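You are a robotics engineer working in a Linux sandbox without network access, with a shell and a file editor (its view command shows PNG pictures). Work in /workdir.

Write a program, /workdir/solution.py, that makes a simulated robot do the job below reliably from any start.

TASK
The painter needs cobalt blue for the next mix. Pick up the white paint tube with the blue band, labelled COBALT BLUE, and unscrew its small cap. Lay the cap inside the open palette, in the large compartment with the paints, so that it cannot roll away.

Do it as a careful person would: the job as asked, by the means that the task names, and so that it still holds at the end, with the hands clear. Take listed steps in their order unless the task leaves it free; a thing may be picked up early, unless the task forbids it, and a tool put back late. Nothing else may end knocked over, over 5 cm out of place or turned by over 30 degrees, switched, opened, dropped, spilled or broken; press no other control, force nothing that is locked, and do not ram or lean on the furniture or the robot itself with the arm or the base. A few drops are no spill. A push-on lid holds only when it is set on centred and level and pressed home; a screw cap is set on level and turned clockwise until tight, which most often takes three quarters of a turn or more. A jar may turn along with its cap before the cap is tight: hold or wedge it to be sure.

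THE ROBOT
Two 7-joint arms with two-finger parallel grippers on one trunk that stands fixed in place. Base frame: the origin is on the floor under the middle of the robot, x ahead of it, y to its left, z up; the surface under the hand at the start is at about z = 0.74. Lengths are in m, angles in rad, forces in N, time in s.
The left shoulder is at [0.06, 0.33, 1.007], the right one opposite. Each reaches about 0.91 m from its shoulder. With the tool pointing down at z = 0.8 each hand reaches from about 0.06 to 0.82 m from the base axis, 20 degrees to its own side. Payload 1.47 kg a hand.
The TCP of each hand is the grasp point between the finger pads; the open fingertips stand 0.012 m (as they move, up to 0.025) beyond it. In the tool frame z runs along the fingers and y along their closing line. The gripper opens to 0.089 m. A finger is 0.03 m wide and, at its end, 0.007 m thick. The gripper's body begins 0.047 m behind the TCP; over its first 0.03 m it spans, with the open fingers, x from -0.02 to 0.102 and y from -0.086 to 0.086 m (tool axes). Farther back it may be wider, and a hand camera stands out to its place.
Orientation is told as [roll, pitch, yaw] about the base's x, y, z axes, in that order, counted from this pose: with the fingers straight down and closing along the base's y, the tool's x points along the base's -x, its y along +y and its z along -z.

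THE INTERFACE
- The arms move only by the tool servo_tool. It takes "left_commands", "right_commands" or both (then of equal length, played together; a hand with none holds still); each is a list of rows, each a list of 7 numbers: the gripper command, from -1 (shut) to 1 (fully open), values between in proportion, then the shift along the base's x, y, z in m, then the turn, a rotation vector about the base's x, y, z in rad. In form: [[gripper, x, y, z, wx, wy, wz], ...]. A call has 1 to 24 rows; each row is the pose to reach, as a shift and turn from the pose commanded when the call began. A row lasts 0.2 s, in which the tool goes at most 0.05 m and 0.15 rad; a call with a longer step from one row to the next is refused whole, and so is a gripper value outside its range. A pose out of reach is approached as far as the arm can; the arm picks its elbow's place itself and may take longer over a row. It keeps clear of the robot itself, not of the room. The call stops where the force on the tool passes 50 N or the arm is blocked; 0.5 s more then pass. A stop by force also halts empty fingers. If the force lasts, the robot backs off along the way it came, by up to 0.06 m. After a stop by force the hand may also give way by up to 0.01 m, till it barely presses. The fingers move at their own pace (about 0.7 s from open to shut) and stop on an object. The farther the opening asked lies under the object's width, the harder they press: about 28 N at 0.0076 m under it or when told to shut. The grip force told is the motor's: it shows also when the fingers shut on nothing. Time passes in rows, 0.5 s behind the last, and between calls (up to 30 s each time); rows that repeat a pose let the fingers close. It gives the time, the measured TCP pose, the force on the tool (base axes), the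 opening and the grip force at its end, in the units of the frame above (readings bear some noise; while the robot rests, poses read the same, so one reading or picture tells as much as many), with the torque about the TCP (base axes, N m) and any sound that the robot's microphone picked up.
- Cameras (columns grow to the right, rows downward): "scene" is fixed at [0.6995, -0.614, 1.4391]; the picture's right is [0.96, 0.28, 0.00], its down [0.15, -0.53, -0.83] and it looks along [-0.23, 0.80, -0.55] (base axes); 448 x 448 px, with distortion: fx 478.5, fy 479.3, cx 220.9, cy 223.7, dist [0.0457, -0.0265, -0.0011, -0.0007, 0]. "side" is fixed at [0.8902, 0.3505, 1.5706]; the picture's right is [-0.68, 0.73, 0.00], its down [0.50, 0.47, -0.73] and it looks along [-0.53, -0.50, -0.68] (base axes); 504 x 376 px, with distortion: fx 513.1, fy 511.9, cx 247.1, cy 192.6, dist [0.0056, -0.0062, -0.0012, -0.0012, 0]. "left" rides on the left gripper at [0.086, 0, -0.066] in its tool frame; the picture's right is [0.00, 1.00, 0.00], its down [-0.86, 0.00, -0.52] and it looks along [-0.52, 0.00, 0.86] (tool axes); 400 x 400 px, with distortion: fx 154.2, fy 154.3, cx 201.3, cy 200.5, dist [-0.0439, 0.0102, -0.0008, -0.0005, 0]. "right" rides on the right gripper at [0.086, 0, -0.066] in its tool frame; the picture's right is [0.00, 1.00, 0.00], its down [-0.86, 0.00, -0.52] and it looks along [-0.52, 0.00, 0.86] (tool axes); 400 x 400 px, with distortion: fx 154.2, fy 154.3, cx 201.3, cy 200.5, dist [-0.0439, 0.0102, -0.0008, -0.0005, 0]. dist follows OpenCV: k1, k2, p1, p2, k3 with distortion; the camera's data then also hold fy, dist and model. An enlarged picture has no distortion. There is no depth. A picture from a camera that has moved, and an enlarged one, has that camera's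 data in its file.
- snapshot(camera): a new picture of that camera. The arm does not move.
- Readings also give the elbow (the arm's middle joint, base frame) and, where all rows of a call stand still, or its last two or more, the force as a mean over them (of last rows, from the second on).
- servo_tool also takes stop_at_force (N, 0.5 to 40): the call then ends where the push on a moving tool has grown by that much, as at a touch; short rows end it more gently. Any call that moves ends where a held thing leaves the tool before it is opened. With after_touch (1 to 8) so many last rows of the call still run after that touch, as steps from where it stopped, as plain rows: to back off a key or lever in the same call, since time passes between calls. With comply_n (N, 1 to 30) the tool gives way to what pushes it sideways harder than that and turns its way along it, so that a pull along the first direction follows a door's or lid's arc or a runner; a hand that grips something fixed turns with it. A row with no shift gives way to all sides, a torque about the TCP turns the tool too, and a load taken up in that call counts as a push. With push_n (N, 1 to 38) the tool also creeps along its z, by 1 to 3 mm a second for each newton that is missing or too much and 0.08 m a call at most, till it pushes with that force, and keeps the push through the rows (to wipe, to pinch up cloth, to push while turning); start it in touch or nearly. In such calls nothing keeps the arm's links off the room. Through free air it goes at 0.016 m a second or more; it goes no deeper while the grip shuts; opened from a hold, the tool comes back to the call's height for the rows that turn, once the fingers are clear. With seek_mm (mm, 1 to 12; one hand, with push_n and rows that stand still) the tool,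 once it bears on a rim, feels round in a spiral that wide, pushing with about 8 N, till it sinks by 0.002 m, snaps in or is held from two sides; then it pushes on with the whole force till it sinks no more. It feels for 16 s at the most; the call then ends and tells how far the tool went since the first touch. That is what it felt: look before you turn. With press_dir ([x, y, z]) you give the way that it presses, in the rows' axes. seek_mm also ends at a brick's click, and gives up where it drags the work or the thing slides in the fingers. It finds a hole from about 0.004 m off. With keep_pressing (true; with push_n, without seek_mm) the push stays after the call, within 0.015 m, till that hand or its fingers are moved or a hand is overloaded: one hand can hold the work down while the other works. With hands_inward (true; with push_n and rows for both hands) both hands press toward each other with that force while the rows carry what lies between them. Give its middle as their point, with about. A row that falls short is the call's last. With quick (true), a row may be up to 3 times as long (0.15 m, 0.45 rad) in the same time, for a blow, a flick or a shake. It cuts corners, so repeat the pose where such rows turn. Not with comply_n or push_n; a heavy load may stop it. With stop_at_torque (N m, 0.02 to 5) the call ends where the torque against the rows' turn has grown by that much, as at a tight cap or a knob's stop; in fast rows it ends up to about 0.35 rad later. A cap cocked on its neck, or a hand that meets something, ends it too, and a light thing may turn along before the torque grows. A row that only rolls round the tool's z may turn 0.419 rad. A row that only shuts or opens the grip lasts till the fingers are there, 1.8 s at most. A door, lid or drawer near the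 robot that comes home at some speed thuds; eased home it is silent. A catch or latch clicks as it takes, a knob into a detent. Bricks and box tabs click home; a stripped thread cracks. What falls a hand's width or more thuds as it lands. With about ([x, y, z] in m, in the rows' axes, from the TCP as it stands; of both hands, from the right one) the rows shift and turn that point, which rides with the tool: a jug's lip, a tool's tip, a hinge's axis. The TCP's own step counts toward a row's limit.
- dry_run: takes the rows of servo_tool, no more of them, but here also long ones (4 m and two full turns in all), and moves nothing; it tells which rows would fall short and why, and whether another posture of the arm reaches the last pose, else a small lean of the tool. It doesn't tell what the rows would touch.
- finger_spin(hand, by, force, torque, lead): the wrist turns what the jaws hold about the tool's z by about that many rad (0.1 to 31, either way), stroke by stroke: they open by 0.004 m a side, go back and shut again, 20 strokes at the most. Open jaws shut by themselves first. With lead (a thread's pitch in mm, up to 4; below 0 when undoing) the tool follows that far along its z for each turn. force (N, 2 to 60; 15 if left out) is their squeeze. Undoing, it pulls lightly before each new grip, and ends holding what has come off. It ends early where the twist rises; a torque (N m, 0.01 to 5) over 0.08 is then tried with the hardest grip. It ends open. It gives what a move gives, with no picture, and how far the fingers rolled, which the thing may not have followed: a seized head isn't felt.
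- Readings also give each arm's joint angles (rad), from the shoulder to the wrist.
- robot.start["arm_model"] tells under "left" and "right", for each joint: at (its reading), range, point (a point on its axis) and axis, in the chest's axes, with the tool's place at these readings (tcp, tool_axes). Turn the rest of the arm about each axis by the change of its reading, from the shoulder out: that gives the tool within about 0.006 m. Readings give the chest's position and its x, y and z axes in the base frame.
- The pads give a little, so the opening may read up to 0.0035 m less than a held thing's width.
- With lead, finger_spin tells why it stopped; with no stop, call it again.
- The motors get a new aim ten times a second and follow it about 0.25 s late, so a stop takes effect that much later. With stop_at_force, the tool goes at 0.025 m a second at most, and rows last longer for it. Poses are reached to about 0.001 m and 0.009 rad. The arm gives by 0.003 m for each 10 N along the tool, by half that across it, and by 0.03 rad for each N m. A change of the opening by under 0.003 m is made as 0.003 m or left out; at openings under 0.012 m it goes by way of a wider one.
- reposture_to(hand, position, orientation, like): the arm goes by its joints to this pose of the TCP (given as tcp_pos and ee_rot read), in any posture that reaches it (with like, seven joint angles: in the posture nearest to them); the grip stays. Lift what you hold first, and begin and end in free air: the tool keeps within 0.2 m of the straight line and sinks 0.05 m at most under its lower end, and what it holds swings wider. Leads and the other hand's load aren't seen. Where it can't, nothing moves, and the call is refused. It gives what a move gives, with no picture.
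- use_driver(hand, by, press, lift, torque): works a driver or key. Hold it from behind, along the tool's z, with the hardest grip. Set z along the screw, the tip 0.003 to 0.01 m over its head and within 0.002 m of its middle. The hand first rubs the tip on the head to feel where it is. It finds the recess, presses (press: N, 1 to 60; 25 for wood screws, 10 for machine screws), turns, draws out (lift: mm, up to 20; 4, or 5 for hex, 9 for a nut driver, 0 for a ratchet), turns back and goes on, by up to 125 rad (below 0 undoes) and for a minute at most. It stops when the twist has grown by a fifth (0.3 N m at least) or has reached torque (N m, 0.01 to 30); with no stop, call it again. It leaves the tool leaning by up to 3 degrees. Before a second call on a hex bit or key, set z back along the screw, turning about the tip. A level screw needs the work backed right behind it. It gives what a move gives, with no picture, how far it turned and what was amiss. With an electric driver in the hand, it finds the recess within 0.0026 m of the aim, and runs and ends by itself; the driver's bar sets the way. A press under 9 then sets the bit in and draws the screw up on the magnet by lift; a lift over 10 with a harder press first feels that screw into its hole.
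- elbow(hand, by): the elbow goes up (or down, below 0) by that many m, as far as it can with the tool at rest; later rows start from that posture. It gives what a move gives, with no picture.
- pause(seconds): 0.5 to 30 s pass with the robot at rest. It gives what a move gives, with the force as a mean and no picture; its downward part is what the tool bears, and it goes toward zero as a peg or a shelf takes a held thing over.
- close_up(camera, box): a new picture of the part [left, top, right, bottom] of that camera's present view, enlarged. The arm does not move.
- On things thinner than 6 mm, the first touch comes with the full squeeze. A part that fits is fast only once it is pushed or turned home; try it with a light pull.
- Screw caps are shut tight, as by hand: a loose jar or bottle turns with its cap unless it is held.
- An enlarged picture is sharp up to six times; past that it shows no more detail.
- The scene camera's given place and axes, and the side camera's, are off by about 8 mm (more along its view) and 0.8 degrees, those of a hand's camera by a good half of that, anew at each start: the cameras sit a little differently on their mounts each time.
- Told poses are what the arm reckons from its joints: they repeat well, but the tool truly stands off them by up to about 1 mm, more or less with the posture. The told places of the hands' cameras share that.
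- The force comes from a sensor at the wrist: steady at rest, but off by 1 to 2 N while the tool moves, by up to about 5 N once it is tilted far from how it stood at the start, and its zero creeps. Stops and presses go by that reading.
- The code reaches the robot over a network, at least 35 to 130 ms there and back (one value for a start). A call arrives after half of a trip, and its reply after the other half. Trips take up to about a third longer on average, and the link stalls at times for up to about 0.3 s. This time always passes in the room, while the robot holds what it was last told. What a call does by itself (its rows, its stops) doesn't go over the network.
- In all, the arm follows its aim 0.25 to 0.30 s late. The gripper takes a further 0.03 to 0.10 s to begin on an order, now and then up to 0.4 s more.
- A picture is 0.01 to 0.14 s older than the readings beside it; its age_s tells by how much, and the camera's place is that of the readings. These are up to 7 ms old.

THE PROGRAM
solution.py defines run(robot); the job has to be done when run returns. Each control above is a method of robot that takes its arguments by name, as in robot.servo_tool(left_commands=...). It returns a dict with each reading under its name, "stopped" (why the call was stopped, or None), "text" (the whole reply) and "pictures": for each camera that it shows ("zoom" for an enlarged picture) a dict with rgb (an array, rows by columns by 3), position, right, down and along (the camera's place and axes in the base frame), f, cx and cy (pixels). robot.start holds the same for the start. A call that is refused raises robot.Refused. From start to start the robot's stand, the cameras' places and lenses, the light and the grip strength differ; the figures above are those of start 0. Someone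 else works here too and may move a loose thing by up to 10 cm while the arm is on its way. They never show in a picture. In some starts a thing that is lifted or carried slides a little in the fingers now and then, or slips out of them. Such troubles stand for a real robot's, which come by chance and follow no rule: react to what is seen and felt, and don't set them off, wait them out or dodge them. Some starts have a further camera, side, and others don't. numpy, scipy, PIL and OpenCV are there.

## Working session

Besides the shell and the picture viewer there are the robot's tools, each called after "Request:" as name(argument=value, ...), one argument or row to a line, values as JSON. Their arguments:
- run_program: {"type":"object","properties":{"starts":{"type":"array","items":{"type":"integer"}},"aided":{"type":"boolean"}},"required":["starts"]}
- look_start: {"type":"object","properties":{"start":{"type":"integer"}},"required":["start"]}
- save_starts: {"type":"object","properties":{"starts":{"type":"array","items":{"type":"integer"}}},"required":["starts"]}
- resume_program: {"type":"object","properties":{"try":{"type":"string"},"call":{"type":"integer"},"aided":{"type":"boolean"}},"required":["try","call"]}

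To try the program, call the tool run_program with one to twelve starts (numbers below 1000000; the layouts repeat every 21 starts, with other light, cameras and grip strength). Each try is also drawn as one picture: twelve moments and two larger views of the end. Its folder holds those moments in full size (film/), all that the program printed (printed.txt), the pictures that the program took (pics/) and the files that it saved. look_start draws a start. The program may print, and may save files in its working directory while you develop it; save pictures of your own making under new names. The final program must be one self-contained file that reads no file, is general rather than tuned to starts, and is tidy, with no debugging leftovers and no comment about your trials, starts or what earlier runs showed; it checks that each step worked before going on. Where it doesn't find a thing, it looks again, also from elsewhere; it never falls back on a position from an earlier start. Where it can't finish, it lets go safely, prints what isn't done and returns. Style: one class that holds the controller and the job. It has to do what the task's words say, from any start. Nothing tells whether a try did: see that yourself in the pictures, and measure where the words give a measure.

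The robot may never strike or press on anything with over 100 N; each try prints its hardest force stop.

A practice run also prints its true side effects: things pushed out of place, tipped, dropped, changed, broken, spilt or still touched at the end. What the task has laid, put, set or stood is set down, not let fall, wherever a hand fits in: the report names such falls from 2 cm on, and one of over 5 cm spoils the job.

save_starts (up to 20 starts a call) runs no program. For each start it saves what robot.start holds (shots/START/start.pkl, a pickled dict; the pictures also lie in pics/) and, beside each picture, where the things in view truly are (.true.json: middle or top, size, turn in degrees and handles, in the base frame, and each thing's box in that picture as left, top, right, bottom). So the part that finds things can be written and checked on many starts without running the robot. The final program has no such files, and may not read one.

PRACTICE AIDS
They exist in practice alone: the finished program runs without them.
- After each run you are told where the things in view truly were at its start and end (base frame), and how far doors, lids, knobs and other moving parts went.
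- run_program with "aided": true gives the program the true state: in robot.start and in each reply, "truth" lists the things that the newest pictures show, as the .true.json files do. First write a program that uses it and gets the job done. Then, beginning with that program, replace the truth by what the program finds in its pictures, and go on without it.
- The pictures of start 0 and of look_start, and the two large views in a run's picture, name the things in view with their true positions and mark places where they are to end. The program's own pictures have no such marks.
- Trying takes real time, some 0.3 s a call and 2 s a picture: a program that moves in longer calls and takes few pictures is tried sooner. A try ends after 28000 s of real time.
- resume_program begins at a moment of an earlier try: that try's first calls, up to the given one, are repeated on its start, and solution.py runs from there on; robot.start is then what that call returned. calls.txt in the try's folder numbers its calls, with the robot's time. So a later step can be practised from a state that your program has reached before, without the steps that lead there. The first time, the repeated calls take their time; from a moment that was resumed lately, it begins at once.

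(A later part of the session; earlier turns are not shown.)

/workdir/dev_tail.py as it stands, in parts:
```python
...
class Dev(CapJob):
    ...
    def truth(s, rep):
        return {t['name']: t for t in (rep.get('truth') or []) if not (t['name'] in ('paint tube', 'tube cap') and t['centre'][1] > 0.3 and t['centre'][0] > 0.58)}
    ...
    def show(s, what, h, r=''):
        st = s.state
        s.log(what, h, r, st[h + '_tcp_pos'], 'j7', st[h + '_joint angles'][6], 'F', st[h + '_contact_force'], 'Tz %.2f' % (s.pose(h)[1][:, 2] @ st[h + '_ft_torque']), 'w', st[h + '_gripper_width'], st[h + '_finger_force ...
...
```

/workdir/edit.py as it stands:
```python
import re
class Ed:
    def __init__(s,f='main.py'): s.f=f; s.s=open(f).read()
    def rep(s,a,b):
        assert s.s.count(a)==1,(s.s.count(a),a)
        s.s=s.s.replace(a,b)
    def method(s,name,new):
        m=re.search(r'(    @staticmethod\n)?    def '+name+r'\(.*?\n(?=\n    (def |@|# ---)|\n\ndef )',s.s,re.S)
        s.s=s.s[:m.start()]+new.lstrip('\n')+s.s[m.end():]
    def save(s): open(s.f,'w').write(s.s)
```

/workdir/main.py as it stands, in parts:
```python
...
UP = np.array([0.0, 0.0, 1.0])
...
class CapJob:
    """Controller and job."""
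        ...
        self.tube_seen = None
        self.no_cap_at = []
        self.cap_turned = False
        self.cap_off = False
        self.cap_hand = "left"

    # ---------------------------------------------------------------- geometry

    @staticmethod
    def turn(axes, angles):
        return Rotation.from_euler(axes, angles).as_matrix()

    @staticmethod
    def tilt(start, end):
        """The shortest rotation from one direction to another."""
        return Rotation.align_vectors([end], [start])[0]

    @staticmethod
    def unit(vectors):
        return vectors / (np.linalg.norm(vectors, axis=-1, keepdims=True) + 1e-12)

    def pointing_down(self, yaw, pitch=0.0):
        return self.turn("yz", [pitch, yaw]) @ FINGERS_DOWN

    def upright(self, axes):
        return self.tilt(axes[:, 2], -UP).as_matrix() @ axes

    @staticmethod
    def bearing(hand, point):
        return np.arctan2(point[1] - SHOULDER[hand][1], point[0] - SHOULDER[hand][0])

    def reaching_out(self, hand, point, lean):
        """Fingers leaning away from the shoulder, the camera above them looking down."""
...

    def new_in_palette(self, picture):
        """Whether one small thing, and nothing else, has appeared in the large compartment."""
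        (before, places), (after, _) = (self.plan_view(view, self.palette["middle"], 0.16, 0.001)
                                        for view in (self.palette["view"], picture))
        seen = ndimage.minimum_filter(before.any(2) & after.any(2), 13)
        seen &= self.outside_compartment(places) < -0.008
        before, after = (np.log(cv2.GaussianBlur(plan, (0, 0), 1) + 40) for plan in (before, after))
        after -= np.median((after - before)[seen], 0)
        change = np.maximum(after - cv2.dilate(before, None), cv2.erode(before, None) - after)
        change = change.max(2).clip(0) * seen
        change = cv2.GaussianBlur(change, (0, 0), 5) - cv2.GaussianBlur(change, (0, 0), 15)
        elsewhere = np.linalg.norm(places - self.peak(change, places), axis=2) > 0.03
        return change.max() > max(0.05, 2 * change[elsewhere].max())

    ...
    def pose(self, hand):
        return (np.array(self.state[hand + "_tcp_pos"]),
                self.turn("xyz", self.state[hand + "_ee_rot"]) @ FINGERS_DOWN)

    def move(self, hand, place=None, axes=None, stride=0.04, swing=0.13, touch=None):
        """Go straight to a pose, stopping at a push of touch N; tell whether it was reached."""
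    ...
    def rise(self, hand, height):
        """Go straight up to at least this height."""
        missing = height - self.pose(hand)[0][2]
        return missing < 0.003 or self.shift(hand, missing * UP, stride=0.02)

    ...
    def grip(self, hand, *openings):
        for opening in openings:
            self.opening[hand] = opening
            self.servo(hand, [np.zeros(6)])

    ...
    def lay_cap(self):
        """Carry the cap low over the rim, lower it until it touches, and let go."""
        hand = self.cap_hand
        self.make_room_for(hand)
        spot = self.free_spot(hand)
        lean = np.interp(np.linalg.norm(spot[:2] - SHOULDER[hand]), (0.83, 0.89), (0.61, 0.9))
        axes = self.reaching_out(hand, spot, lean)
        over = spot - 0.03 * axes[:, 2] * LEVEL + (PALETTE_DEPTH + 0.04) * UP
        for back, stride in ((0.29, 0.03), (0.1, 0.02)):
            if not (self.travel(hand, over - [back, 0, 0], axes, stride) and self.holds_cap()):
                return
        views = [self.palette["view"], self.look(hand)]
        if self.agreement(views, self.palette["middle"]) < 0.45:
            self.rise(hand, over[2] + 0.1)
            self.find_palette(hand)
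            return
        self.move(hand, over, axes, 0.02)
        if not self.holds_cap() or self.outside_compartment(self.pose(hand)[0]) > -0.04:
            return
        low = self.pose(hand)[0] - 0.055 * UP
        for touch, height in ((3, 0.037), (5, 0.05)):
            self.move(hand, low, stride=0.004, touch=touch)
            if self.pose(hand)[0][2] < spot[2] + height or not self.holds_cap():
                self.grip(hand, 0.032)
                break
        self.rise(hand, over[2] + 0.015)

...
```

Request:
run_program(
  starts=[106,107,108,109,110,111,112,113,114,115,116,117],
)

```text
start 106: the program ran to its end; ended at 161 s after 63 calls; force stops 0; side effects: none; picture: runs/025_start106/film.png
truly, at the start (base frame, m): paint tube middle [0.43, 0.054, 0.748], turned -180.0 degrees; tube cap middle [0.43, 0.109, 0.756], turned -180.0 degrees; rigger brush middle [0.761, -0.207, 0.914], turned 5.0 degrees; palette middle [0.762, -0.071, 0.909], turned -175.0 degrees
truly, at the end (base frame, m): paint tube middle [0.43, 0.055, 0.748], turned 180.0 degrees; water mister middle [0.57, 0.59, 0.852], turned -90.0 degrees; rigger brush middle [0.761, -0.207, 0.914], turned 5.0 degrees; paint tube middle [0.636, 0.434, 0.748], turned 98.0 degrees; detail brush middle [0.769, -0.216, 0.901], turned 5.0 degrees; round brush middle [0.772, -0.196, 0.901], turned 5.0 degrees
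truly, parts that move: upper paint drawer slides from 0 (shut) to 155 (open) mm: 0 at the start, 0 to 0 on the way, 0 at the end; palette lid turns from 0 (shut) to 109 (open) degrees: 109 at the start, 109 to 109 on the way, 109 at the end; lower paint drawer slides from 0 (shut) to 155 (open) mm: 0 at the start, 0 to 0 on the way, 0 at the end; easel frame turns from 0 (shut) to 7 (open) degrees: 0 at the start, 0 to 0 on the way, 0 at the end
Done: the cap is unscrewed and lies in the palette's large compartment.

start 107: the program ran to its end; ended at 151 s after 63 calls; force stops 0; side effects: none; picture: runs/025_start107/film.png
truly, at the start (base frame, m): paint tube middle [0.43, 0.004, 0.748], turned -180.0 degrees; tube cap middle [0.43, 0.059, 0.756], turned -180.0 degrees
truly, at the end (base frame, m): paint tube middle [0.43, 0.004, 0.748], turned 179.0 degrees; water mister middle [0.57, 0.54, 0.852], turned -90.0 degrees; rigger brush middle [0.761, -0.257, 0.914], turned 5.0 degrees; detail brush middle [0.769, -0.266, 0.901], turned 5.0 degrees; paint tube middle [0.636, 0.384, 0.748], turned 98.0 degrees; round brush middle [0.772, -0.246, 0.901], turned 5.0 degrees; tube cap middle [0.69, 0.392, 0.756], turned 98.0 degrees
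truly, parts that move: upper paint drawer slides from 0 (shut) to 155 (open) mm: 0 at the start, 0 to 0 on the way, 0 at the end; palette lid turns from 0 (shut) to 109 (open) degrees: 109 at the start, 109 to 109 on the way, 109 at the end; lower paint drawer slides from 0 (shut) to 155 (open) mm: 0 at the start, 0 to 0 on the way, 0 at the end; bucket handle turns from -36 (shut) to 100 (open) degrees: -36 at the start, -36 to -36 on the way, -36 at the end; easel frame turns from 0 (shut) to 7 (open) degrees: 0 at the start, 0 to 0 on the way, 0 at the end
Done: the cap is unscrewed and lies in the palette's large compartment.

start 108: the program ran to its end; ended at 185 s after 80 calls; force stops 0; side effects: none; picture: runs/025_start108/film.png
truly, at the start (base frame, m): paint tube middle [0.48, 0.004, 0.748], turned -180.0 degrees; tube cap middle [0.48, 0.059, 0.756], turned -180.0 degrees
truly, at the end (base frame, m): paint tube middle [0.48, 0.005, 0.748], turned -180.0 degrees; water mister middle [0.62, 0.54, 0.852], turned -90.0 degrees; rigger brush middle [0.81, -0.261, 0.914], turned 6.0 degrees
truly, parts that move: upper paint drawer slides from 0 (shut) to 155 (open) mm: 0 at the start, 0 to 0 on the way, 0 at the end; palette lid turns from 0 (shut) to 109 (open) degrees: 109 at the start, 109 to 109 on the way, 109 at the end; lower paint drawer slides from 0 (shut) to 155 (open) mm: 0 at the start, 0 to 0 on the way, 0 at the end; water mister trigger turns from 0 (shut) to 20 (open) degrees: -0 at the start, -0 to -0 on the way, -0 at the end; bucket handle turns from -36 (shut) to 100 (open) degrees: -36 at the start, -36 to -36 on the way, -36 at the end
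Not done: laying the cap in the palette (the cap is seen neither in the palette nor on the table).

start 109: the program ran to its end; ended at 155 s after 67 calls; force stops 0; side effects: none; picture: runs/025_start109/film.png
truly, at the start (base frame, m): paint tube middle [0.43, 0.054, 0.748], turned -180.0 degrees; tube cap middle [0.43, 0.109, 0.756], turned -180.0 degrees; palette middle [0.762, -0.071, 0.909], turned -175.0 degrees; test board middle [0.755, -0.037, 0.89], turned -175.0 degrees; rigger brush middle [0.761, -0.207, 0.914], turned 5.0 degrees
truly, at the end (base frame, m): paint tube middle [0.431, 0.055, 0.748], turned 180.0 degrees; water mister middle [0.57, 0.59, 0.852], turned -90.0 degrees; rigger brush middle [0.761, -0.21, 0.914], turned 6.0 degrees; paint tube middle [0.636, 0.434, 0.748], turned 98.0 degrees; detail brush middle [0.77, -0.219, 0.901], turned 6.0 degrees; round brush middle [0.771, -0.199, 0.901], turned 6.0 degrees
truly, parts that move: upper paint drawer slides from 0 (shut) to 155 (open) mm: 0 at the start, 0 to 0 on the way, 0 at the end; palette lid turns from 0 (shut) to 109 (open) degrees: 109 at the start, 109 to 109 on the way, 109 at the end; lower paint drawer slides from 0 (shut) to 155 (open) mm: 0 at the start, 0 to 0 on the way, 0 at the end; easel frame turns from 0 (shut) to 7 (open) degrees: 0 at the start, 0 to 0 on the way, 0 at the end; bucket handle turns from -36 (shut) to 100 (open) degrees: -36 at the start, -36 to -36 on the way, -36 at the end
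Done: the cap is unscrewed and lies in the palette's large compartment.

start 110: the program ran to its end; ended at 148 s after 61 calls; force stops 0; side effects: none; picture: runs/025_start110/film.png
truly, at the start (base frame, m): paint tube middle [0.43, 0.004, 0.748], turned -180.0 degrees; tube cap middle [0.43, 0.059, 0.756], turned -180.0 degrees
truly, at the end (base frame, m): paint tube middle [0.4, -0.028, 0.748], turned 7.0 degrees; water mister middle [0.57, 0.54, 0.852], turned -90.0 degrees; rigger brush middle [0.761, -0.257, 0.914], turned 5.0 degrees; paint tube middle [0.636, 0.384, 0.748], turned 98.0 degrees; detail brush middle [0.769, -0.266, 0.901], turned 5.0 degrees; round brush middle [0.772, -0.246, 0.901], turned 5.0 degrees; tube cap middle [0.69, 0.392, 0.756], turned 98.0 degrees
truly, parts that move: upper paint drawer slides from 0 (shut) to 155 (open) mm: 0 at the start, 0 to 0 on the way, 0 at the end; palette lid turns from 0 (shut) to 109 (open) degrees: 109 at the start, 109 to 109 on the way, 109 at the end; lower paint drawer slides from 0 (shut) to 155 (open) mm: 0 at the start, 0 to 0 on the way, 0 at the end; bucket handle turns from -36 (shut) to 100 (open) degrees: -36 at the start, -36 to -36 on the way, -36 at the end; easel frame turns from 0 (shut) to 7 (open) degrees: 0 at the start, 0 to 0 on the way, 0 at the end
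Done: the cap is unscrewed and lies in the palette's large compartment.

start 111: the program ran to its end; ended at 183 s after 78 calls; force stops 0; side effects: none; picture: runs/025_start111/film.png
truly, at the start (base frame, m): paint tube middle [0.48, 0.004, 0.748], turned -180.0 degrees
truly, at the end (base frame, m): paint tube middle [0.481, 0.004, 0.748], turned 179.0 degrees; water mister middle [0.62, 0.54, 0.852], turned -90.0 degrees; rigger brush middle [0.811, -0.261, 0.914], turned 6.0 degrees
truly, parts that move: upper paint drawer slides from 0 (shut) to 155 (open) mm: 0 at the start, 0 to 0 on the way, 0 at the end; palette lid turns from 0 (shut) to 109 (open) degrees: 109 at the start, 109 to 109 on the way, 109 at the end; lower paint drawer slides from 0 (shut) to 155 (open) mm: 0 at the start, 0 to 0 on the way, 0 at the end; bucket handle turns from -36 (shut) to 100 (open) degrees: -36 at the start, -36 to -36 on the way, -36 at the end
Not done: laying the cap in the palette (the cap is seen neither in the palette nor on the table).

start 112: the program ran to its end; ended at 190 s after 80 calls; force stops 0; side effects: none; picture: runs/025_start112/film.png
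truly, at the start (base frame, m): paint tube middle [0.43, 0.054, 0.748], turned -180.0 degrees
truly, at the end (base frame, m): paint tube middle [0.428, 0.055, 0.748], turned 180.0 degrees; water mister middle [0.57, 0.59, 0.852], turned -90.0 degrees; rigger brush middle [0.761, -0.212, 0.914], turned 7.0 degrees; paint tube middle [0.636, 0.434, 0.748], turned 98.0 degrees; detail brush middle [0.77, -0.221, 0.901], turned 7.0 degrees; round brush middle [0.771, -0.201, 0.901], turned 7.0 degrees
truly, parts that move: upper paint drawer slides from 0 (shut) to 155 (open) mm: 0 at the start, 0 to 0 on the way, 0 at the end; palette lid turns from 0 (shut) to 109 (open) degrees: 109 at the start, 109 to 109 on the way, 109 at the end; lower paint drawer slides from 0 (shut) to 155 (open) mm: 0 at the start, 0 to 0 on the way, 0 at the end; easel frame turns from 0 (shut) to 7 (open) degrees: 0 at the start, 0 to 0 on the way, 0 at the end; bucket handle turns from -36 (shut) to 100 (open) degrees: -36 at the start, -36 to -36 on the way, -36 at the end
Not done: laying the cap in the palette (the cap is seen neither in the palette nor on the table).

start 113: the program ran to its end; ended at 160 s after 63 calls; force stops 0; side effects: none; picture: runs/025_start113/film.png
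truly, at the start (base frame, m): paint tube middle [0.43, 0.004, 0.748], turned -180.0 degrees; tube cap middle [0.43, 0.059, 0.756], turned -180.0 degrees
truly, at the end (base frame, m): paint tube middle [0.429, 0.005, 0.748], turned 180.0 degrees; water mister middle [0.57, 0.54, 0.852], turned -90.0 degrees; rigger brush middle [0.761, -0.257, 0.914], turned 5.0 degrees; paint tube middle [0.636, 0.384, 0.748], turned 98.0 degrees; detail brush middle [0.769, -0.266, 0.901], turned 5.0 degrees; round brush middle [0.772, -0.246, 0.901], turned 5.0 degrees; tube cap middle [0.69, 0.392, 0.756], turned 98.0 degrees
truly, parts that move: upper paint drawer slides from 0 (shut) to 155 (open) mm: 0 at the start, 0 to 0 on the way, 0 at the end; palette lid turns from 0 (shut) to 109 (open) degrees: 109 at the start, 109 to 109 on the way, 109 at the end; lower paint drawer slides from 0 (shut) to 155 (open) mm: 0 at the start, 0 to 0 on the way, 0 at the end; bucket handle turns from -36 (shut) to 100 (open) degrees: -36 at the start, -36 to -36 on the way, -36 at the end; easel frame turns from 0 (shut) to 7 (open) degrees: 0 at the start, 0 to 0 on the way, 0 at the end
Done: the cap is unscrewed and lies in the palette's large compartment.

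start 114: the program ran to its end; ended at 163 s after 65 calls; force stops 0; side effects: none; picture: runs/025_start114/film.png
truly, at the start (base frame, m): paint tube middle [0.48, 0.004, 0.748], turned -180.0 degrees
truly, at the end (base frame, m): paint tube middle [0.479, 0.005, 0.748], turned 180.0 degrees; water mister middle [0.62, 0.54, 0.852], turned -90.0 degrees; rigger brush middle [0.811, -0.258, 0.914], turned 5.0 degrees
truly, parts that move: upper paint drawer slides from 0 (shut) to 155 (open) mm: 0 at the start, 0 to 0 on the way, 0 at the end; palette lid turns from 0 (shut) to 109 (open) degrees: 109 at the start, 109 to 109 on the way, 109 at the end; lower paint drawer slides from 0 (shut) to 155 (open) mm: 0 at the start, 0 to 0 on the way, 0 at the end; bucket handle turns from -36 (shut) to 100 (open) degrees: -36 at the start, -36 to -36 on the way, -36 at the end
Done: the cap is unscrewed and lies in the palette's large compartment.

start 115: the program ran to its end; ended at 160 s after 63 calls; force stops 0; side effects: none; picture: runs/025_start115/film.png
truly, at the start (base frame, m): paint tube middle [0.43, 0.054, 0.748], turned -180.0 degrees; tube cap middle [0.43, 0.109, 0.756], turned -180.0 degrees; rigger brush middle [0.761, -0.207, 0.914], turned 5.0 degrees
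truly, at the end (base frame, m): paint tube middle [0.43, 0.055, 0.748], turned 179.0 degrees; water mister middle [0.57, 0.59, 0.852], turned -90.0 degrees; rigger brush middle [0.761, -0.207, 0.914], turned 5.0 degrees; paint tube middle [0.636, 0.434, 0.748], turned 98.0 degrees; detail brush middle [0.769, -0.216, 0.901], turned 5.0 degrees; round brush middle [0.772, -0.196, 0.901], turned 5.0 degrees
truly, parts that move: upper paint drawer slides from 0 (shut) to 155 (open) mm: 0 at the start, 0 to 0 on the way, 0 at the end; palette lid turns from 0 (shut) to 109 (open) degrees: 109 at the start, 109 to 109 on the way, 109 at the end; lower paint drawer slides from 0 (shut) to 155 (open) mm: 0 at the start, 0 to 0 on the way, 0 at the end; easel frame turns from 0 (shut) to 7 (open) degrees: 0 at the start, 0 to 0 on the way, 0 at the end
Done: the cap is unscrewed and lies in the palette's large compartment.

start 116: the program ran to its end; ended at 161 s after 63 calls; force stops 0; side effects: none; picture: runs/025_start116/film.png
truly, at the start (base frame, m): paint tube middle [0.43, 0.004, 0.748], turned -180.0 degrees
truly, at the end (base frame, m): paint tube middle [0.43, 0.005, 0.748], turned 180.0 degrees; water mister trigger middle [0.57, 0.57, 0.92], turned to -0.0 degrees (shut 0.0, open 20.0); water mister middle [0.57, 0.54, 0.852], turned -90.0 degrees; rigger brush middle [0.761, -0.257, 0.914], turned 5.0 degrees; paint tube middle [0.636, 0.384, 0.748], turned 98.0 degrees; detail brush middle [0.769, -0.266, 0.901], turned 5.0 degrees; round brush middle [0.772, -0.246, 0.901], turned 5.0 degrees; tube cap middle [0.69, 0.392, 0.756], turned 98.0 degrees
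truly, parts that move: upper paint drawer slides from 0 (shut) to 155 (open) mm: 0 at the start, 0 to 0 on the way, 0 at the end; palette lid turns from 0 (shut) to 109 (open) degrees: 109 at the start, 109 to 109 on the way, 109 at the end; lower paint drawer slides from 0 (shut) to 155 (open) mm: 0 at the start, 0 to 0 on the way, 0 at the end; water mister trigger turns from 0 (shut) to 20 (open) degrees: -0 at the start, -0 to -0 on the way, -0 at the end; bucket handle turns from -36 (shut) to 100 (open) degrees: -36 at the start, -36 to -36 on the way, -36 at the end; easel frame turns from 0 (shut) to 7 (open) degrees: 0 at the start, 0 to 0 on the way, 0 at the end
Done: the cap is unscrewed and lies in the palette's large compartment.

start 117: the program ran to its end; ended at 146 s after 63 calls; force stops 0; side effects: none; picture: runs/025_start117/film.png
truly, at the start (base frame, m): paint tube middle [0.43, 0.054, 0.748], turned -180.0 degrees; tube cap middle [0.43, 0.109, 0.756], turned -180.0 degrees
truly, at the end (base frame, m): paint tube middle [0.429, 0.055, 0.748], turned 180.0 degrees; water mister trigger middle [0.57, 0.62, 0.92], turned to -0.0 degrees (shut 0.0, open 20.0); water mister middle [0.57, 0.59, 0.852], turned -90.0 degrees; rigger brush middle [0.761, -0.207, 0.914], turned 5.0 degrees; paint tube middle [0.636, 0.434, 0.748], turned 98.0 degrees; detail brush middle [0.769, -0.216, 0.901], turned 5.0 degrees; round brush middle [0.772, -0.196, 0.901], turned 5.0 degrees
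truly, parts that move: upper paint drawer slides from 0 (shut) to 155 (open) mm: 0 at the start, 0 to 0 on the way, 0 at the end; palette lid turns from 0 (shut) to 109 (open) degrees: 109 at the start, 109 to 109 on the way, 109 at the end; lower paint drawer slides from 0 (shut) to 155 (open) mm: 0 at the start, 0 to 0 on the way, 0 at the end; easel frame turns from 0 (shut) to 7 (open) degrees: 0 at the start, 0 to 0 on the way, 0 at the end; water mister trigger turns from 0 (shut) to 20 (open) degrees: -0 at the start, -0 to -0 on the way, -0 at the end
Done: the cap is unscrewed and lies in the palette's large compartment.
```

```bash
cd /workdir && cat m.py; for s in 108 109 111 112; do echo "-- $s"; ls runs/025_start$s/pics/*.png | xargs -n1 basename | tr '\n' ' '; echo; done; cat runs/025_start112/calls.txt | tr '\n' ';'
```

```text
import sys,numpy as np,cv2
from PIL import Image
def m(files,out,cols=3,s=600):
    ims=[]
    for f in files:
        r=np.array(Image.open(f).convert('RGB'));k=s/max(r.shape[:2]);r=cv2.resize(r,None,fx=k,fy=k,interpolation=cv2.INTER_CUBIC)
        im=np.zeros((s,s,3),np.uint8);im[:min(s,r.shape[0]),:min(s,r.shape[1])]=r[:s,:s]
        cv2.putText(im,'/'.join(f.split('/')[-3:])[-34:],(5,16),0,0.5,(255,255,0),1);ims.append(im)
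    while len(ims)%cols: ims.append(np.zeros((s,s,3),np.uint8))
    Image.fromarray(np.vstack([np.hstack(ims[j:j+cols]) for j in range(0,len(ims),cols)])).save(out)
if __name__=='__main__': m(sys.argv[3:],'pics/m.png',int(sys.argv[1]),int(sys.argv[2]))
-- 108
000_left.png 000_right.png 000_scene.png 000_side.png 005_zoom.png 006_left.png 008_zoom.png 009_left.png 012_zoom.png 019_right.png 021_zoom.png 022_zoom.png 025_zoom.png 027_zoom.png 034_zoom.png 037_zoom.png 041_zoom.png 045_zoom.png 047_zoom.png 072_left.png 079_zoom.png 083_right.png 085_right.png 087_right.png 091_left.png 093_left.png 095_left.png 098_scene.png 
-- 109
000_left.png 000_right.png 000_scene.png 000_side.png 005_zoom.png 006_left.png 008_zoom.png 009_left.png 012_zoom.png 018_right.png 021_zoom.png 022_zoom.png 024_zoom.png 027_zoom.png 034_zoom.png 036_zoom.png 040_zoom.png 044_zoom.png 046_zoom.png 074_left.png 081_zoom.png 
-- 111
000_left.png 000_right.png 000_scene.png 000_side.png 005_zoom.png 006_left.png 008_zoom.png 009_left.png 012_zoom.png 019_right.png 021_zoom.png 022_zoom.png 025_zoom.png 027_zoom.png 034_zoom.png 037_zoom.png 041_zoom.png 045_zoom.png 047_zoom.png 070_left.png 077_zoom.png 081_right.png 083_right.png 085_right.png 089_left.png 091_left.png 093_left.png 095_scene.png 
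-- 112
000_left.png 000_right.png 000_scene.png 000_side.png 005_zoom.png 006_left.png 008_zoom.png 009_left.png 012_zoom.png 018_right.png 021_zoom.png 022_zoom.png 024_zoom.png 027_zoom.png 034_zoom.png 037_zoom.png 041_zoom.png 045_zoom.png 047_zoom.png 072_left.png 079_zoom.png 083_right.png 085_right.png 087_right.png 091_left.png 093_left.png 095_left.png 097_scene.png 
1 1.2 s servo_tool;2 3.3 s servo_tool;3 8.6 s servo_tool;4 8.7 s close_up;5 9.0 s snapshot;6 11.8 s servo_tool;7 11.9 s close_up;8 12.2 s snapshot;9 16.2 s servo_tool;10 16.4 s close_up;11 17.6 s servo_tool;12 21.1 s servo_tool;13 25.7 s servo_tool;14 30.0 s servo_tool;15 30.1 s snapshot;16 31.9 s servo_tool;17 32.1 s close_up;18 32.4 s close_up;19 35.9 s servo_tool;20 36.1 s close_up;21 38.9 s servo_tool;22 39.1 s close_up;23 40.8 s servo_tool;24 41.9 s servo_tool;25 42.9 s servo_tool;26 44.4 s servo_tool;27 46.8 s servo_tool;28 46.9 s close_up;29 50.0 s servo_tool;30 50.1 s close_up;31 54.2 s servo_tool;32 57.3 s servo_tool;33 57.5 s close_up;34 60.8 s servo_tool;35 63.9 s servo_tool;36 64.0 s close_up;37 65.7 s servo_tool;38 65.8 s close_up;39 66.9 s servo_tool;40 68.0 s servo_tool;41 71.3 s servo_tool;42 72.7 s servo_tool;43 74.2 s servo_tool;44 75.5 s servo_tool;45 123.8 s finger_spin;46 125.9 s servo_tool;47 127.4 s servo_tool;48 129.6 s servo_tool;49 132.1 s servo_tool;50 132.9 s servo_tool;51 135.7 s servo_tool;52 137.0 s servo_tool;53 138.8 s servo_tool;54 142.8 s servo_tool;55 147.3 s servo_tool;56 151.1 s servo_tool;57 153.7 s servo_tool;58 153.8 s snapshot;59 155.9 s servo_tool;60 159.1 s servo_tool;61 160.1 s servo_tool;62 161.4 s servo_tool;63 163.2 s servo_tool;64 163.3 s close_up;65 166.1 s servo_tool;66 169.6 s servo_tool;67 169.7 s snapshot;68 173.2 s servo_tool;69 173.3 s snapshot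;70 176.2 s servo_tool;71 176.3 s snapshot;72 178.4 s servo_tool;73 181.4 s servo_tool;74 181.5 s snapshot;75 184.9 s servo_tool;76 185.0 s snapshot;77 187.5 s servo_tool;78 187.7 s snapshot;79 189.9 s servo_tool;80 190.1 s snapshot;
```

```bash
cd /workdir && R=runs/025_start; python3 m.py 4 450 ${R}108/pics/012_zoom.png ${R}109/pics/012_zoom.png ${R}111/pics/012_zoom.png ${R}112/pics/012_zoom.png ${R}108/pics/072_left.png ${R}109/pics/074_left.png ${R}111/pics/070_left.png ${R}112/pics/072_left.png ${R}108/pics/079_zoom.png ${R}109/pics/081_zoom.png ${R}111/pics/077_zoom.png ${R}112/pics/079_zoom.png
```

```text
(no output)
```

View /workdir/pics/m.png

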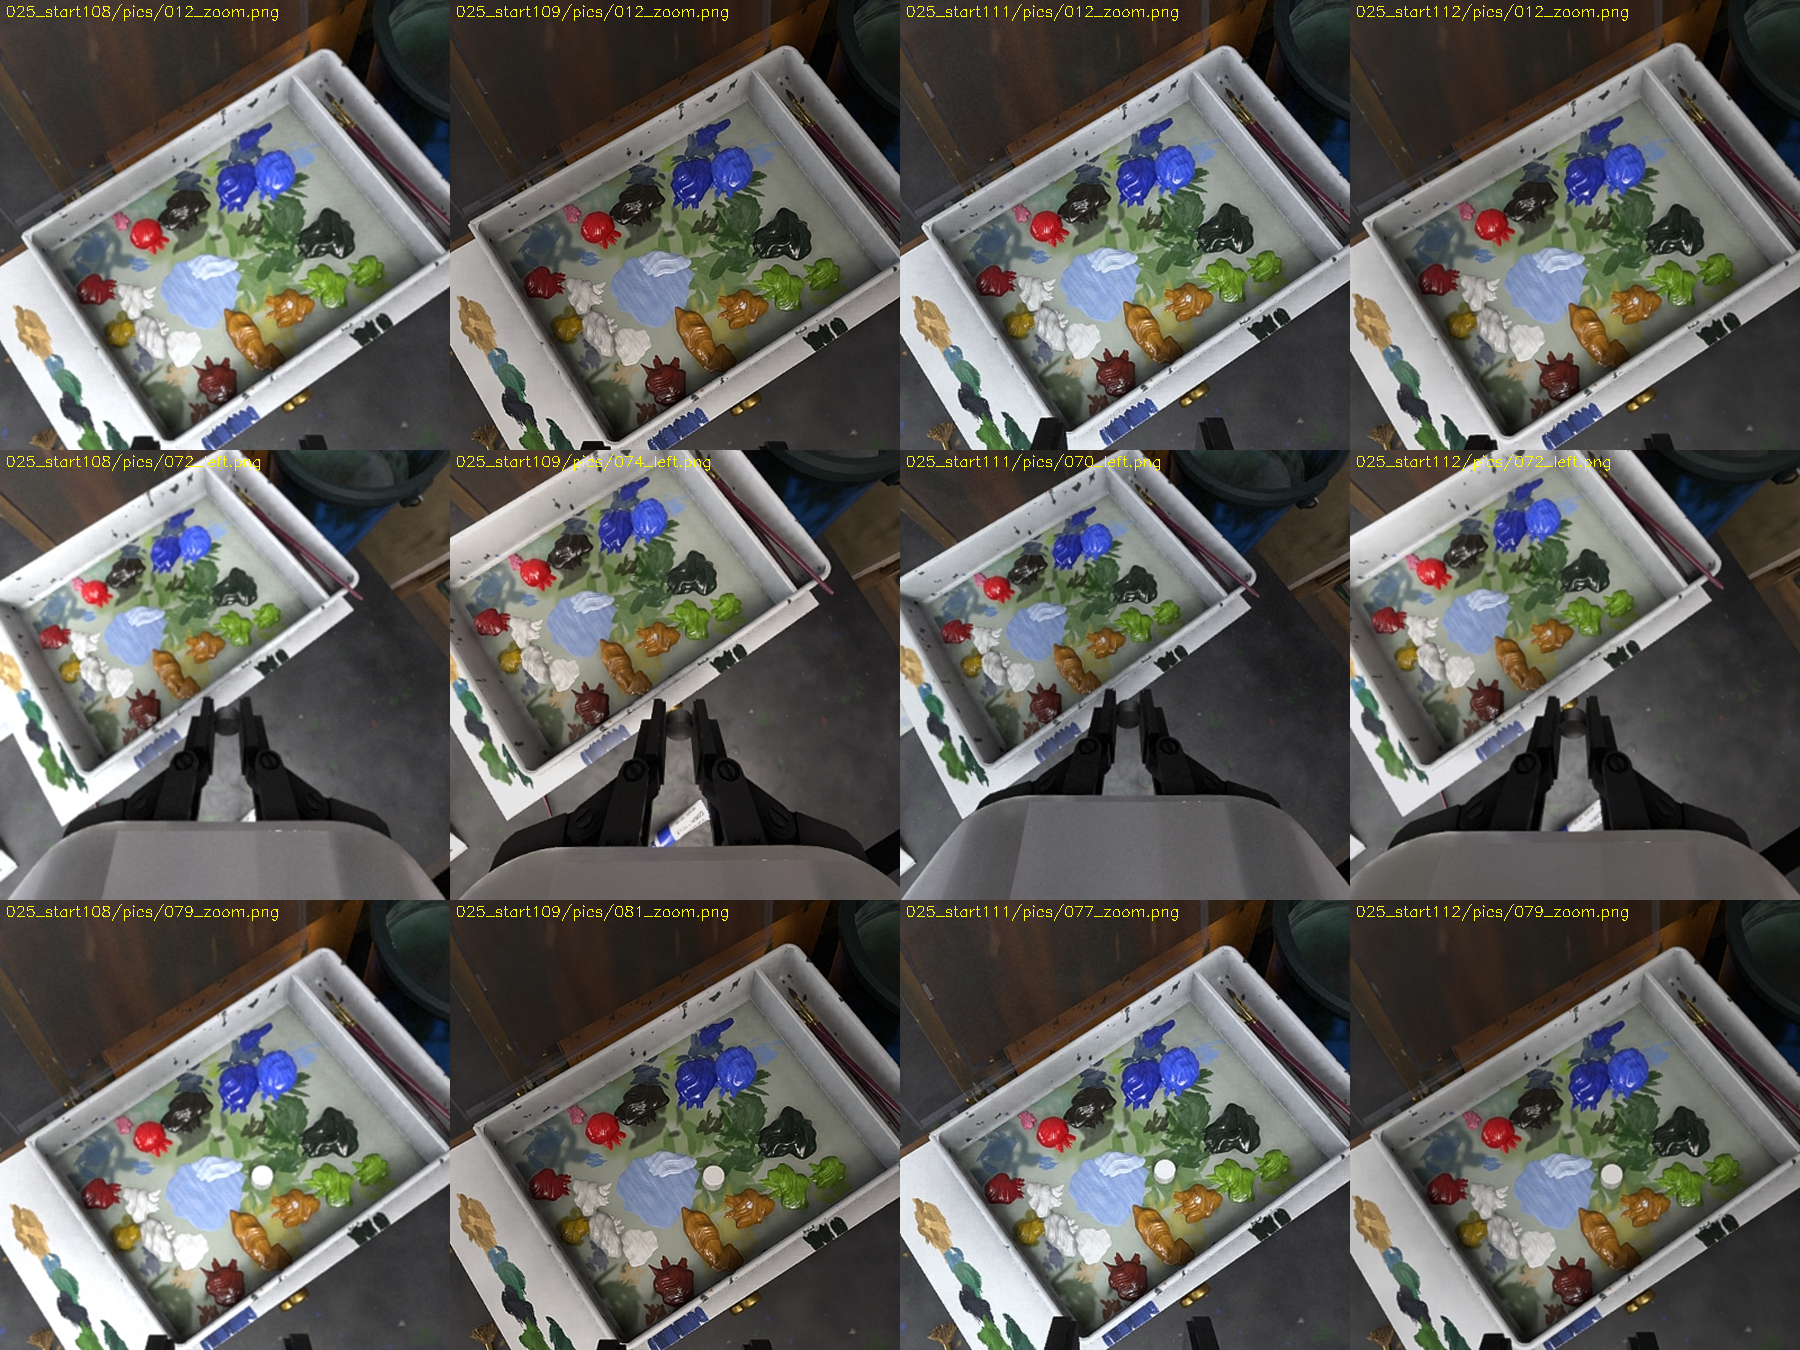

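```bash
cd /workdir && cat > probe_tail.py <<'EOF'

def run(robot):
    j = Dev(robot); j.opening.update(left=0.0, right=0.058); j.cap_off = True
    def see(tag):
        r = robot.snapshot(camera='left'); t = j.truth(r)
        import cv2; cv2.imwrite('probe_%s.png' % tag, r['pictures']['left']['rgb'][..., ::-1])
        print(tag, {k: (v['centre'], v['yaw'], v['tilt']) for k, v in t.items() if k in ('palette', 'tube cap', 'test board', 'rigger brush')})
    see('0over')
    low = j.pose('left')[0] - 0.055 * UP
    j.move('left', low, stride=0.004, touch=3); see('1down')
    j.state = robot.pause(seconds=0.5); j.show('pause', 'left')
    j.grip('left', 0.032); see('2open')
    j.rise('left', 0.982); see('3up')
    print(' ' * 3000)
EOF
cat main.py dev_tail.py probe_tail.py > solution.py
```

```text
(no output)
```

Request:
resume_program(
  try="025_start112",
  call=59,
  aided=true,
)

```text
start 112: the program ran to its end; ended at 164 s after 8 calls; force stops 0; side effects: none; picture: runs/026_start112/film.png
truly, at the start (base frame, m): paint tube middle [0.43, 0.054, 0.748], turned -180.0 degrees
truly, at the end (base frame, m): paint tube middle [0.428, 0.055, 0.748], turned 180.0 degrees; tube cap middle [0.727, -0.063, 0.903], turned -52.0 degrees; palette middle [0.758, -0.074, 0.909], turned -174.0 degrees; test board middle [0.755, -0.037, 0.89], turned -175.0 degrees; upper paint drawer middle [0.735, -0.041, 0.835], slid to 0.0 (shut 0.0, open 0.155); paint chest middle [0.767, -0.038, 0.814], turned -175.0 degrees; round brush middle [0.771, -0.199, 0.901], turned 6.0 degrees; rigger brush middle [0.761, -0.21, 0.914], turned 6.0 degrees; detail brush middle [0.769, -0.219, 0.901], turned 6.0 degrees; lower paint drawer middle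 [0.735, -0.041, 0.769], slid to 0.0 (shut 0.0, open 0.155); palette lid middle [0.938, -0.055, 1.005], turned to 109.0 degrees (shut 0.0, open 109.0); fan stippler brush middle [0.656, 0.235, 0.744], turned -8.0 degrees; water bucket middle [0.831, -0.366, 0.833], turned -175.0 degrees
truly, parts that move: upper paint drawer slides from 0 (shut) to 155 (open) mm: 0 at the start, 0 to 0 on the way, 0 at the end; palette lid turns from 0 (shut) to 109 (open) degrees: 109 at the start, 109 to 109 on the way, 109 at the end; lower paint drawer slides from 0 (shut) to 155 (open) mm: 0 at the start, 0 to 0 on the way, 0 at the end; easel frame turns from 0 (shut) to 7 (open) degrees: 0 at the start, 0 to 0 on the way, 0 at the end; water mister trigger turns from 0 (shut) to 20 (open) degrees: -0 at the start, -0 to -0 on the way, -0 at the end
```

```bash
cd /workdir && cut -c1-260 runs/026_start112/printed.txt; python3 m.py 2 700 runs/026_start112/probe_*.png
```

```text
0over {'tube cap': ([0.723, -0.053, 0.953], -32.0, 35), 'palette': ([0.762, -0.071, 0.909], -175.0, 0), 'test board': ([0.755, -0.037, 0.89], -175.0, 0), 'rigger brush': ([0.761, -0.207, 0.914], 5.0, 8)}
159.0 move left False [0.7156, -0.0495, 0.928] j7 0.227 F [0.8, 1.0, -0.4] Tz 0.03 w 0.0171 21.2   cap [-0.7 -0.7 15.3] -32.0 35 stopped in row 12 (left hand): the force on the tool changed by as much as was asked; the commanded pose now lies on the row's line
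1down {'tube cap': ([0.723, -0.053, 0.915], -32.0, 35), 'test board': ([0.755, -0.037, 0.89], -175.0, 0), 'palette': ([0.762, -0.071, 0.909], -175.0, 0), 'rigger brush': ([0.761, -0.207, 0.914], 5.0, 8)}
160.3 pause left  [0.7154, -0.0501, 0.9286] j7 0.227 F [0.6, 0.6, -0.4] Tz 0.01 w 0.0171 20.6   cap [-1.2 -1.3 15.8] -32.0 35  
161.4 grip left [0.032] [0.716, -0.0495, 0.9289] j7 0.227 F [1.3, 1.9, -0.1] Tz 0.03 w 0.0312 0.1   cap [-1.3  6.2 30.6] -52.0 0  
2open {'tube cap': ([0.727, -0.063, 0.903], -52.0, 0), 'test board': ([0.755, -0.037, 0.89], -175.0, 0), 'palette': ([0.758, -0.074, 0.909], -174.0, 0), 'rigger brush': ([0.761, -0.21, 0.914], 6.0, 8)}
163.6 move left True [0.7153, -0.0498, 0.9818] j7 0.19 F [0.5, 0.7, -0.6] Tz 0.02 w 0.0315 0.0   cap [-31.1   5.7  74.3] -52.0 0  
3up {'tube cap': ([0.727, -0.063, 0.903], -52.0, 0), 'palette': ([0.758, -0.074, 0.909], -174.0, 0), 'test board': ([0.755, -0.037, 0.89], -175.0, 0), 'rigger brush': ([0.761, -0.21, 0.914], 6.0, 8)}
                                                                                                                                                                                                                                                                    
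```

View /workdir/pics/m.png

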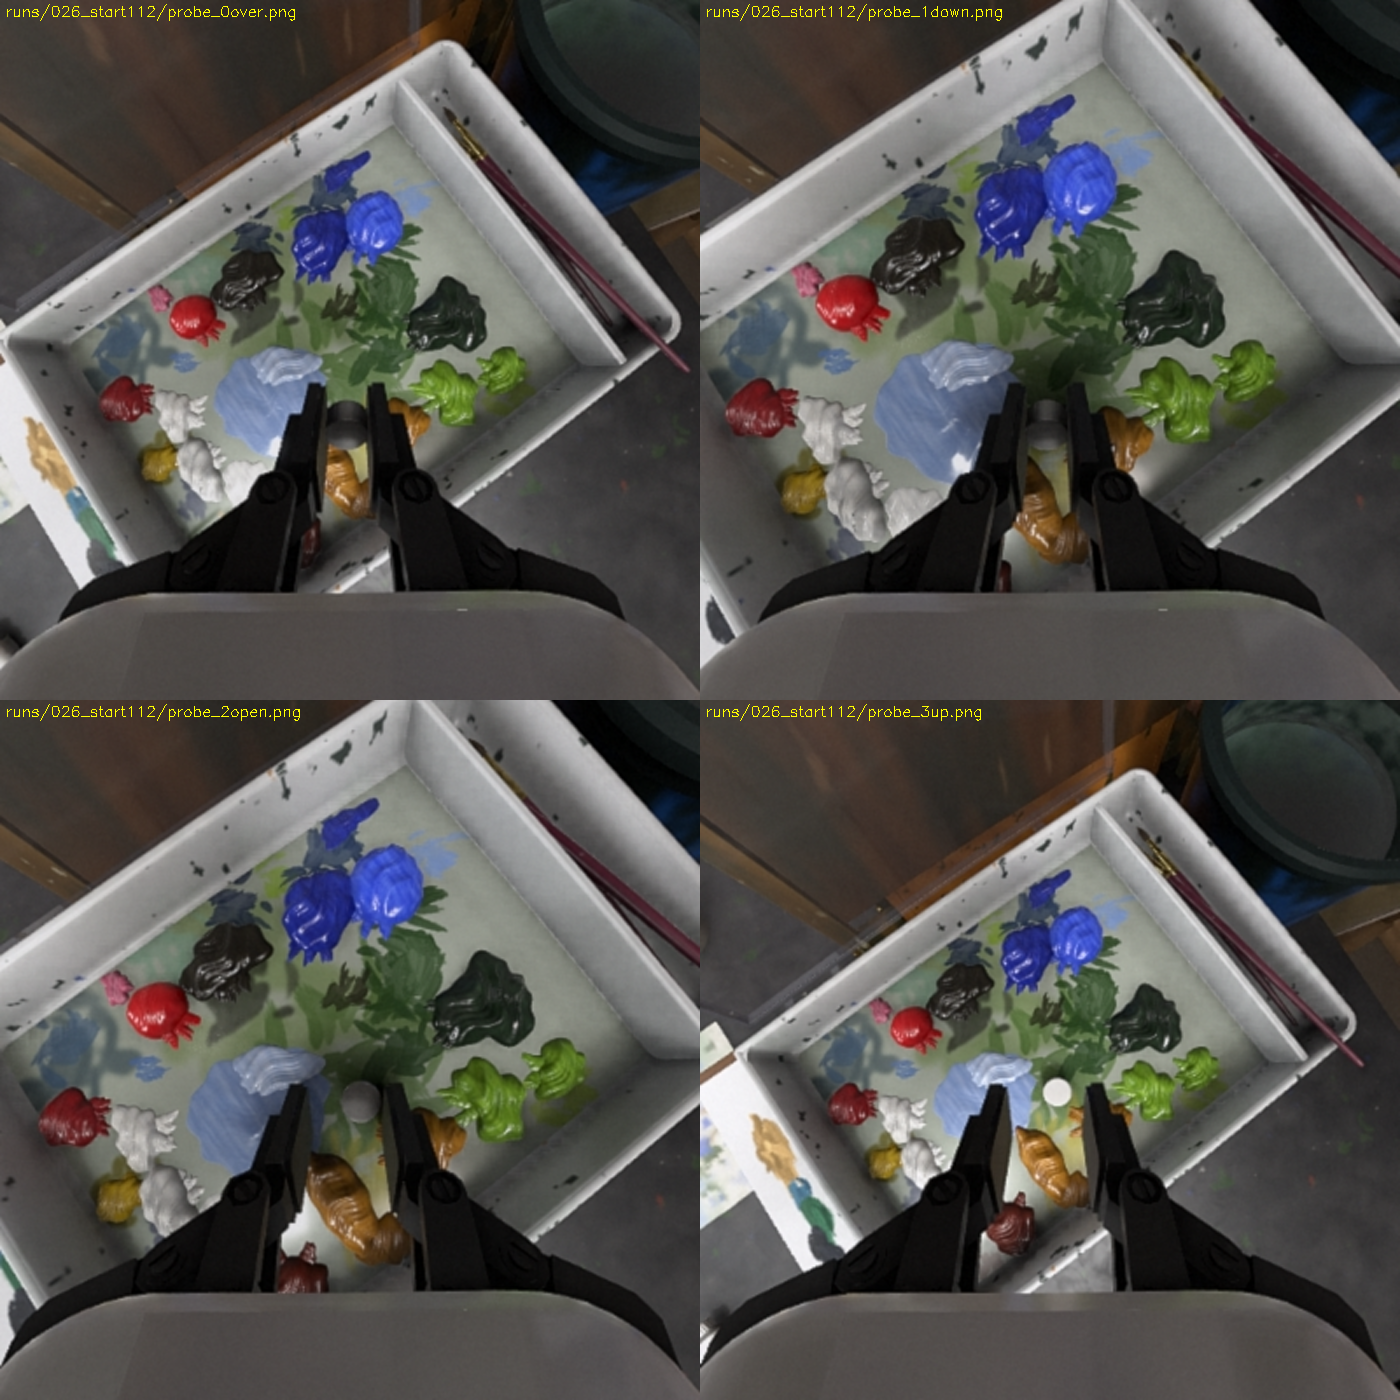

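```bash
cd /workdir && python3 - <<'EOF'
from edit import Ed
e = Ed()
e.rep('''    def new_in_palette(self, picture):
''', '''    @staticmethod
    def aligned(plan, reference):
        """The plan, turned and shifted a little so that it matches the reference's middle."""
        size, margin = reference.shape[:2], 75
        middle = reference[margin:-margin, margin:-margin]
        matches = {}
        for degrees in np.linspace(-5, 5, 41):
            warp = cv2.getRotationMatrix2D(np.divide(size, 2), degrees, 1)
            scores = cv2.matchTemplate(cv2.warpAffine(plan, warp, size), middle,
                                       cv2.TM_CCOEFF_NORMED)
            _, score, _, corner = cv2.minMaxLoc(scores)
            warp[:, 2] += np.subtract(margin, corner)
            matches[score] = warp
        return cv2.warpAffine(plan, matches[max(matches)], size)

    def new_in_palette(self, picture):
''')
e.rep('''                                        for view in (self.palette["view"], picture))
''', '''                                        for view in (self.palette["view"], picture))
        after = self.aligned(after, before)     # the palette is loose
''')
e.rep('self.grip(hand, 0.032)', 'self.grip(hand, 0.025)')
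e.save()
EOF
cat runs/025_start108/pics/012_zoom.json; echo
cat > tpal.py <<'EOF'
import glob, json, pickle, sys, time, types, numpy as np, cv2
from PIL import Image
import main, main_v4
def load(f):
    d = json.load(open(f[:-4] + '.json')); d['rgb'] = np.array(Image.open(f).convert('RGB')); return d
def isview(d): return abs(d['position'][2] - 1.21) < 0.03 and abs(d['f'] / d['rgb'].shape[0] - 154.2 / 170) < 0.045 and d['cy'] > d['rgb'].shape[0] * 0.7
for run in sorted(sum((glob.glob(a) for a in sys.argv[1:]), [])):
    views = [(f, d) for f in sorted(glob.glob(run + '/pics/*_zoom.png')) for d in [load(f)] if isview(d)]
    if len(views) < 2: continue
    ref = views[0][1]
    cands = [np.array([x - 0.002, y + 0.022, 0.899]) for x, y in ((0.812, -0.121), (0.762, -0.071), (0.762, -0.121))]
    def back(m):
        u = m[:2] - np.array([0.06, 0.33]); return m[:2] - 0.157 * u / np.linalg.norm(u)
    mid = min(cands, key=lambda m: np.linalg.norm(back(m) - ref['position'][:2]))
    for f, d in views[1:]:
        out = []
        for mod in (main_v4, main):
            j = mod.CapJob(types.SimpleNamespace(start={}))
            j.palette = dict(middle=mid, axes=j.turn('z', 0.087), view=ref)
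            pk = j.peak
            def peak(dd, pl):
                r = pk(dd, pl); out.append('%.3f/%.3f %s' % (dd.max(), dd[np.linalg.norm(pl - r, axis=2) > 0.03].max(), np.round(r[:2], 3))); return r
            j.peak = peak; t = time.process_time(); out.append(str(j.new_in_palette(d))); t = time.process_time() - t
        print(f[5:], *out, '%.1fs' % t)
EOF
python3 tpal.py 'runs/02[0-5]_*'
```

```text
{"position": [0.6718, -0.0183, 1.2204], "right": [-0.4964, -0.8681, -0.0027], "down": [-0.8569, 0.4904, -0.1591], "along": [0.1394, -0.0767, -0.9872], "f": 349.1, "cx": 202.6, "cy": 342.7, "age_s": 0.019}
021_start17/pics/090_zoom.png 0.014/0.012 [0.803 0.015] False 0.014/0.012 [0.803 0.015] False 0.6s
021_start17/pics/119_zoom.png 0.009/0.007 [ 0.752 -0.193] False 0.009/0.007 [ 0.752 -0.193] False 0.6s
021_start17/pics/155_zoom.png 0.482/0.009 [ 0.789 -0.111] True 0.477/0.010 [ 0.79  -0.111] True 0.6s
021_start21/pics/074_zoom.png 0.017/0.015 [ 0.887 -0.035] False 0.015/0.009 [ 0.887 -0.036] False 0.5s
021_start22/pics/075_zoom.png 0.011/0.010 [0.798 0.067] False 0.011/0.010 [0.798 0.067] False 0.6s
021_start22/pics/103_zoom.png 0.018/0.013 [0.799 0.065] False 0.018/0.013 [0.799 0.065] False 0.6s
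021_start22/pics/182_zoom.png 0.329/0.009 [ 0.781 -0.067] True 0.329/0.009 [ 0.781 -0.067] True 0.6s
021_start23/pics/080_zoom.png 0.009/0.007 [ 0.839 -0.021] False 0.009/0.007 [ 0.839 -0.021] False 0.6s
021_start23/pics/157_zoom.png 0.021/0.015 [ 0.705 -0.016] False 0.021/0.015 [ 0.705 -0.016] False 0.6s
021_start23/pics/182_zoom.png 0.013/0.008 [ 0.704 -0.016] False 0.013/0.008 [ 0.704 -0.016] False 0.7s
021_start23/pics/210_zoom.png 0.182/0.010 [ 0.766 -0.09 ] True 0.182/0.010 [ 0.766 -0.09 ] True 0.6s
021_start24/pics/099_zoom.png 0.022/0.018 [ 0.765 -0.026] False 0.022/0.018 [ 0.765 -0.026] False 0.6s
021_start24/pics/128_zoom.png 0.302/0.026 [ 0.77  -0.099] True 0.299/0.025 [ 0.77  -0.098] True 0.6s
021_start25/pics/112_zoom.png 0.023/0.016 [0.708 0.028] False 0.023/0.016 [0.708 0.028] False 0.6s
022_start25/pics/125_zoom.png 0.035/0.029 [0.711 0.029] False 0.035/0.029 [0.711 0.029] False 0.6s
022_start25/pics/185_zoom.png 0.290/0.026 [ 0.735 -0.058] True 0.279/0.017 [ 0.735 -0.057] True 0.5s
023_start11/pics/165_zoom.png 0.347/0.008 [ 0.794 -0.104] True 0.344/0.007 [ 0.794 -0.103] True 0.5s
024_start26/pics/081_zoom.png 0.014/0.013 [ 0.849 -0.038] False 0.014/0.013 [ 0.849 -0.038] False 0.6s
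024_start26/pics/091_zoom.png 0.489/0.012 [ 0.79  -0.116] True 0.489/0.012 [ 0.79  -0.116] True 0.6s
025_start106/pics/077_zoom.png 0.503/0.012 [ 0.78  -0.069] True 0.503/0.012 [ 0.78  -0.069] True 0.5s
025_start107/pics/076_zoom.png 0.454/0.018 [ 0.783 -0.105] True 0.472/0.015 [ 0.782 -0.106] True 0.5s
025_start108/pics/079_zoom.png 0.444/0.275 [ 0.786 -0.118] False 0.521/0.017 [ 0.789 -0.114] True 0.5s
025_start109/pics/081_zoom.png 0.487/0.218 [ 0.737 -0.062] True 0.496/0.028 [ 0.74  -0.058] True 0.6s
025_start110/pics/074_zoom.png 0.388/0.061 [ 0.785 -0.112] True 0.388/0.052 [ 0.786 -0.112] True 0.5s
025_start111/pics/077_zoom.png 0.474/0.334 [ 0.79  -0.121] False 0.529/0.027 [ 0.793 -0.116] True 0.5s
025_start112/pics/079_zoom.png 0.453/0.350 [ 0.734 -0.066] False 0.539/0.025 [ 0.739 -0.061] True 0.7s
025_start113/pics/078_zoom.png 0.451/0.011 [ 0.776 -0.111] True 0.451/0.011 [ 0.776 -0.111] True 0.6s
025_start114/pics/080_zoom.png 0.342/0.133 [ 0.789 -0.102] True 0.325/0.027 [ 0.79 -0.1 ] True 0.6s
025_start115/pics/077_zoom.png 0.417/0.014 [ 0.781 -0.058] True 0.399/0.012 [ 0.781 -0.057] True 0.6s
025_start116/pics/077_zoom.png 0.462/0.231 [ 0.784 -0.119] False 0.462/0.231 [ 0.784 -0.119] False 0.6s
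025_start117/pics/078_zoom.png 0.500/0.012 [ 0.776 -0.065] True 0.495/0.010 [ 0.776 -0.064] True 0.5s
```

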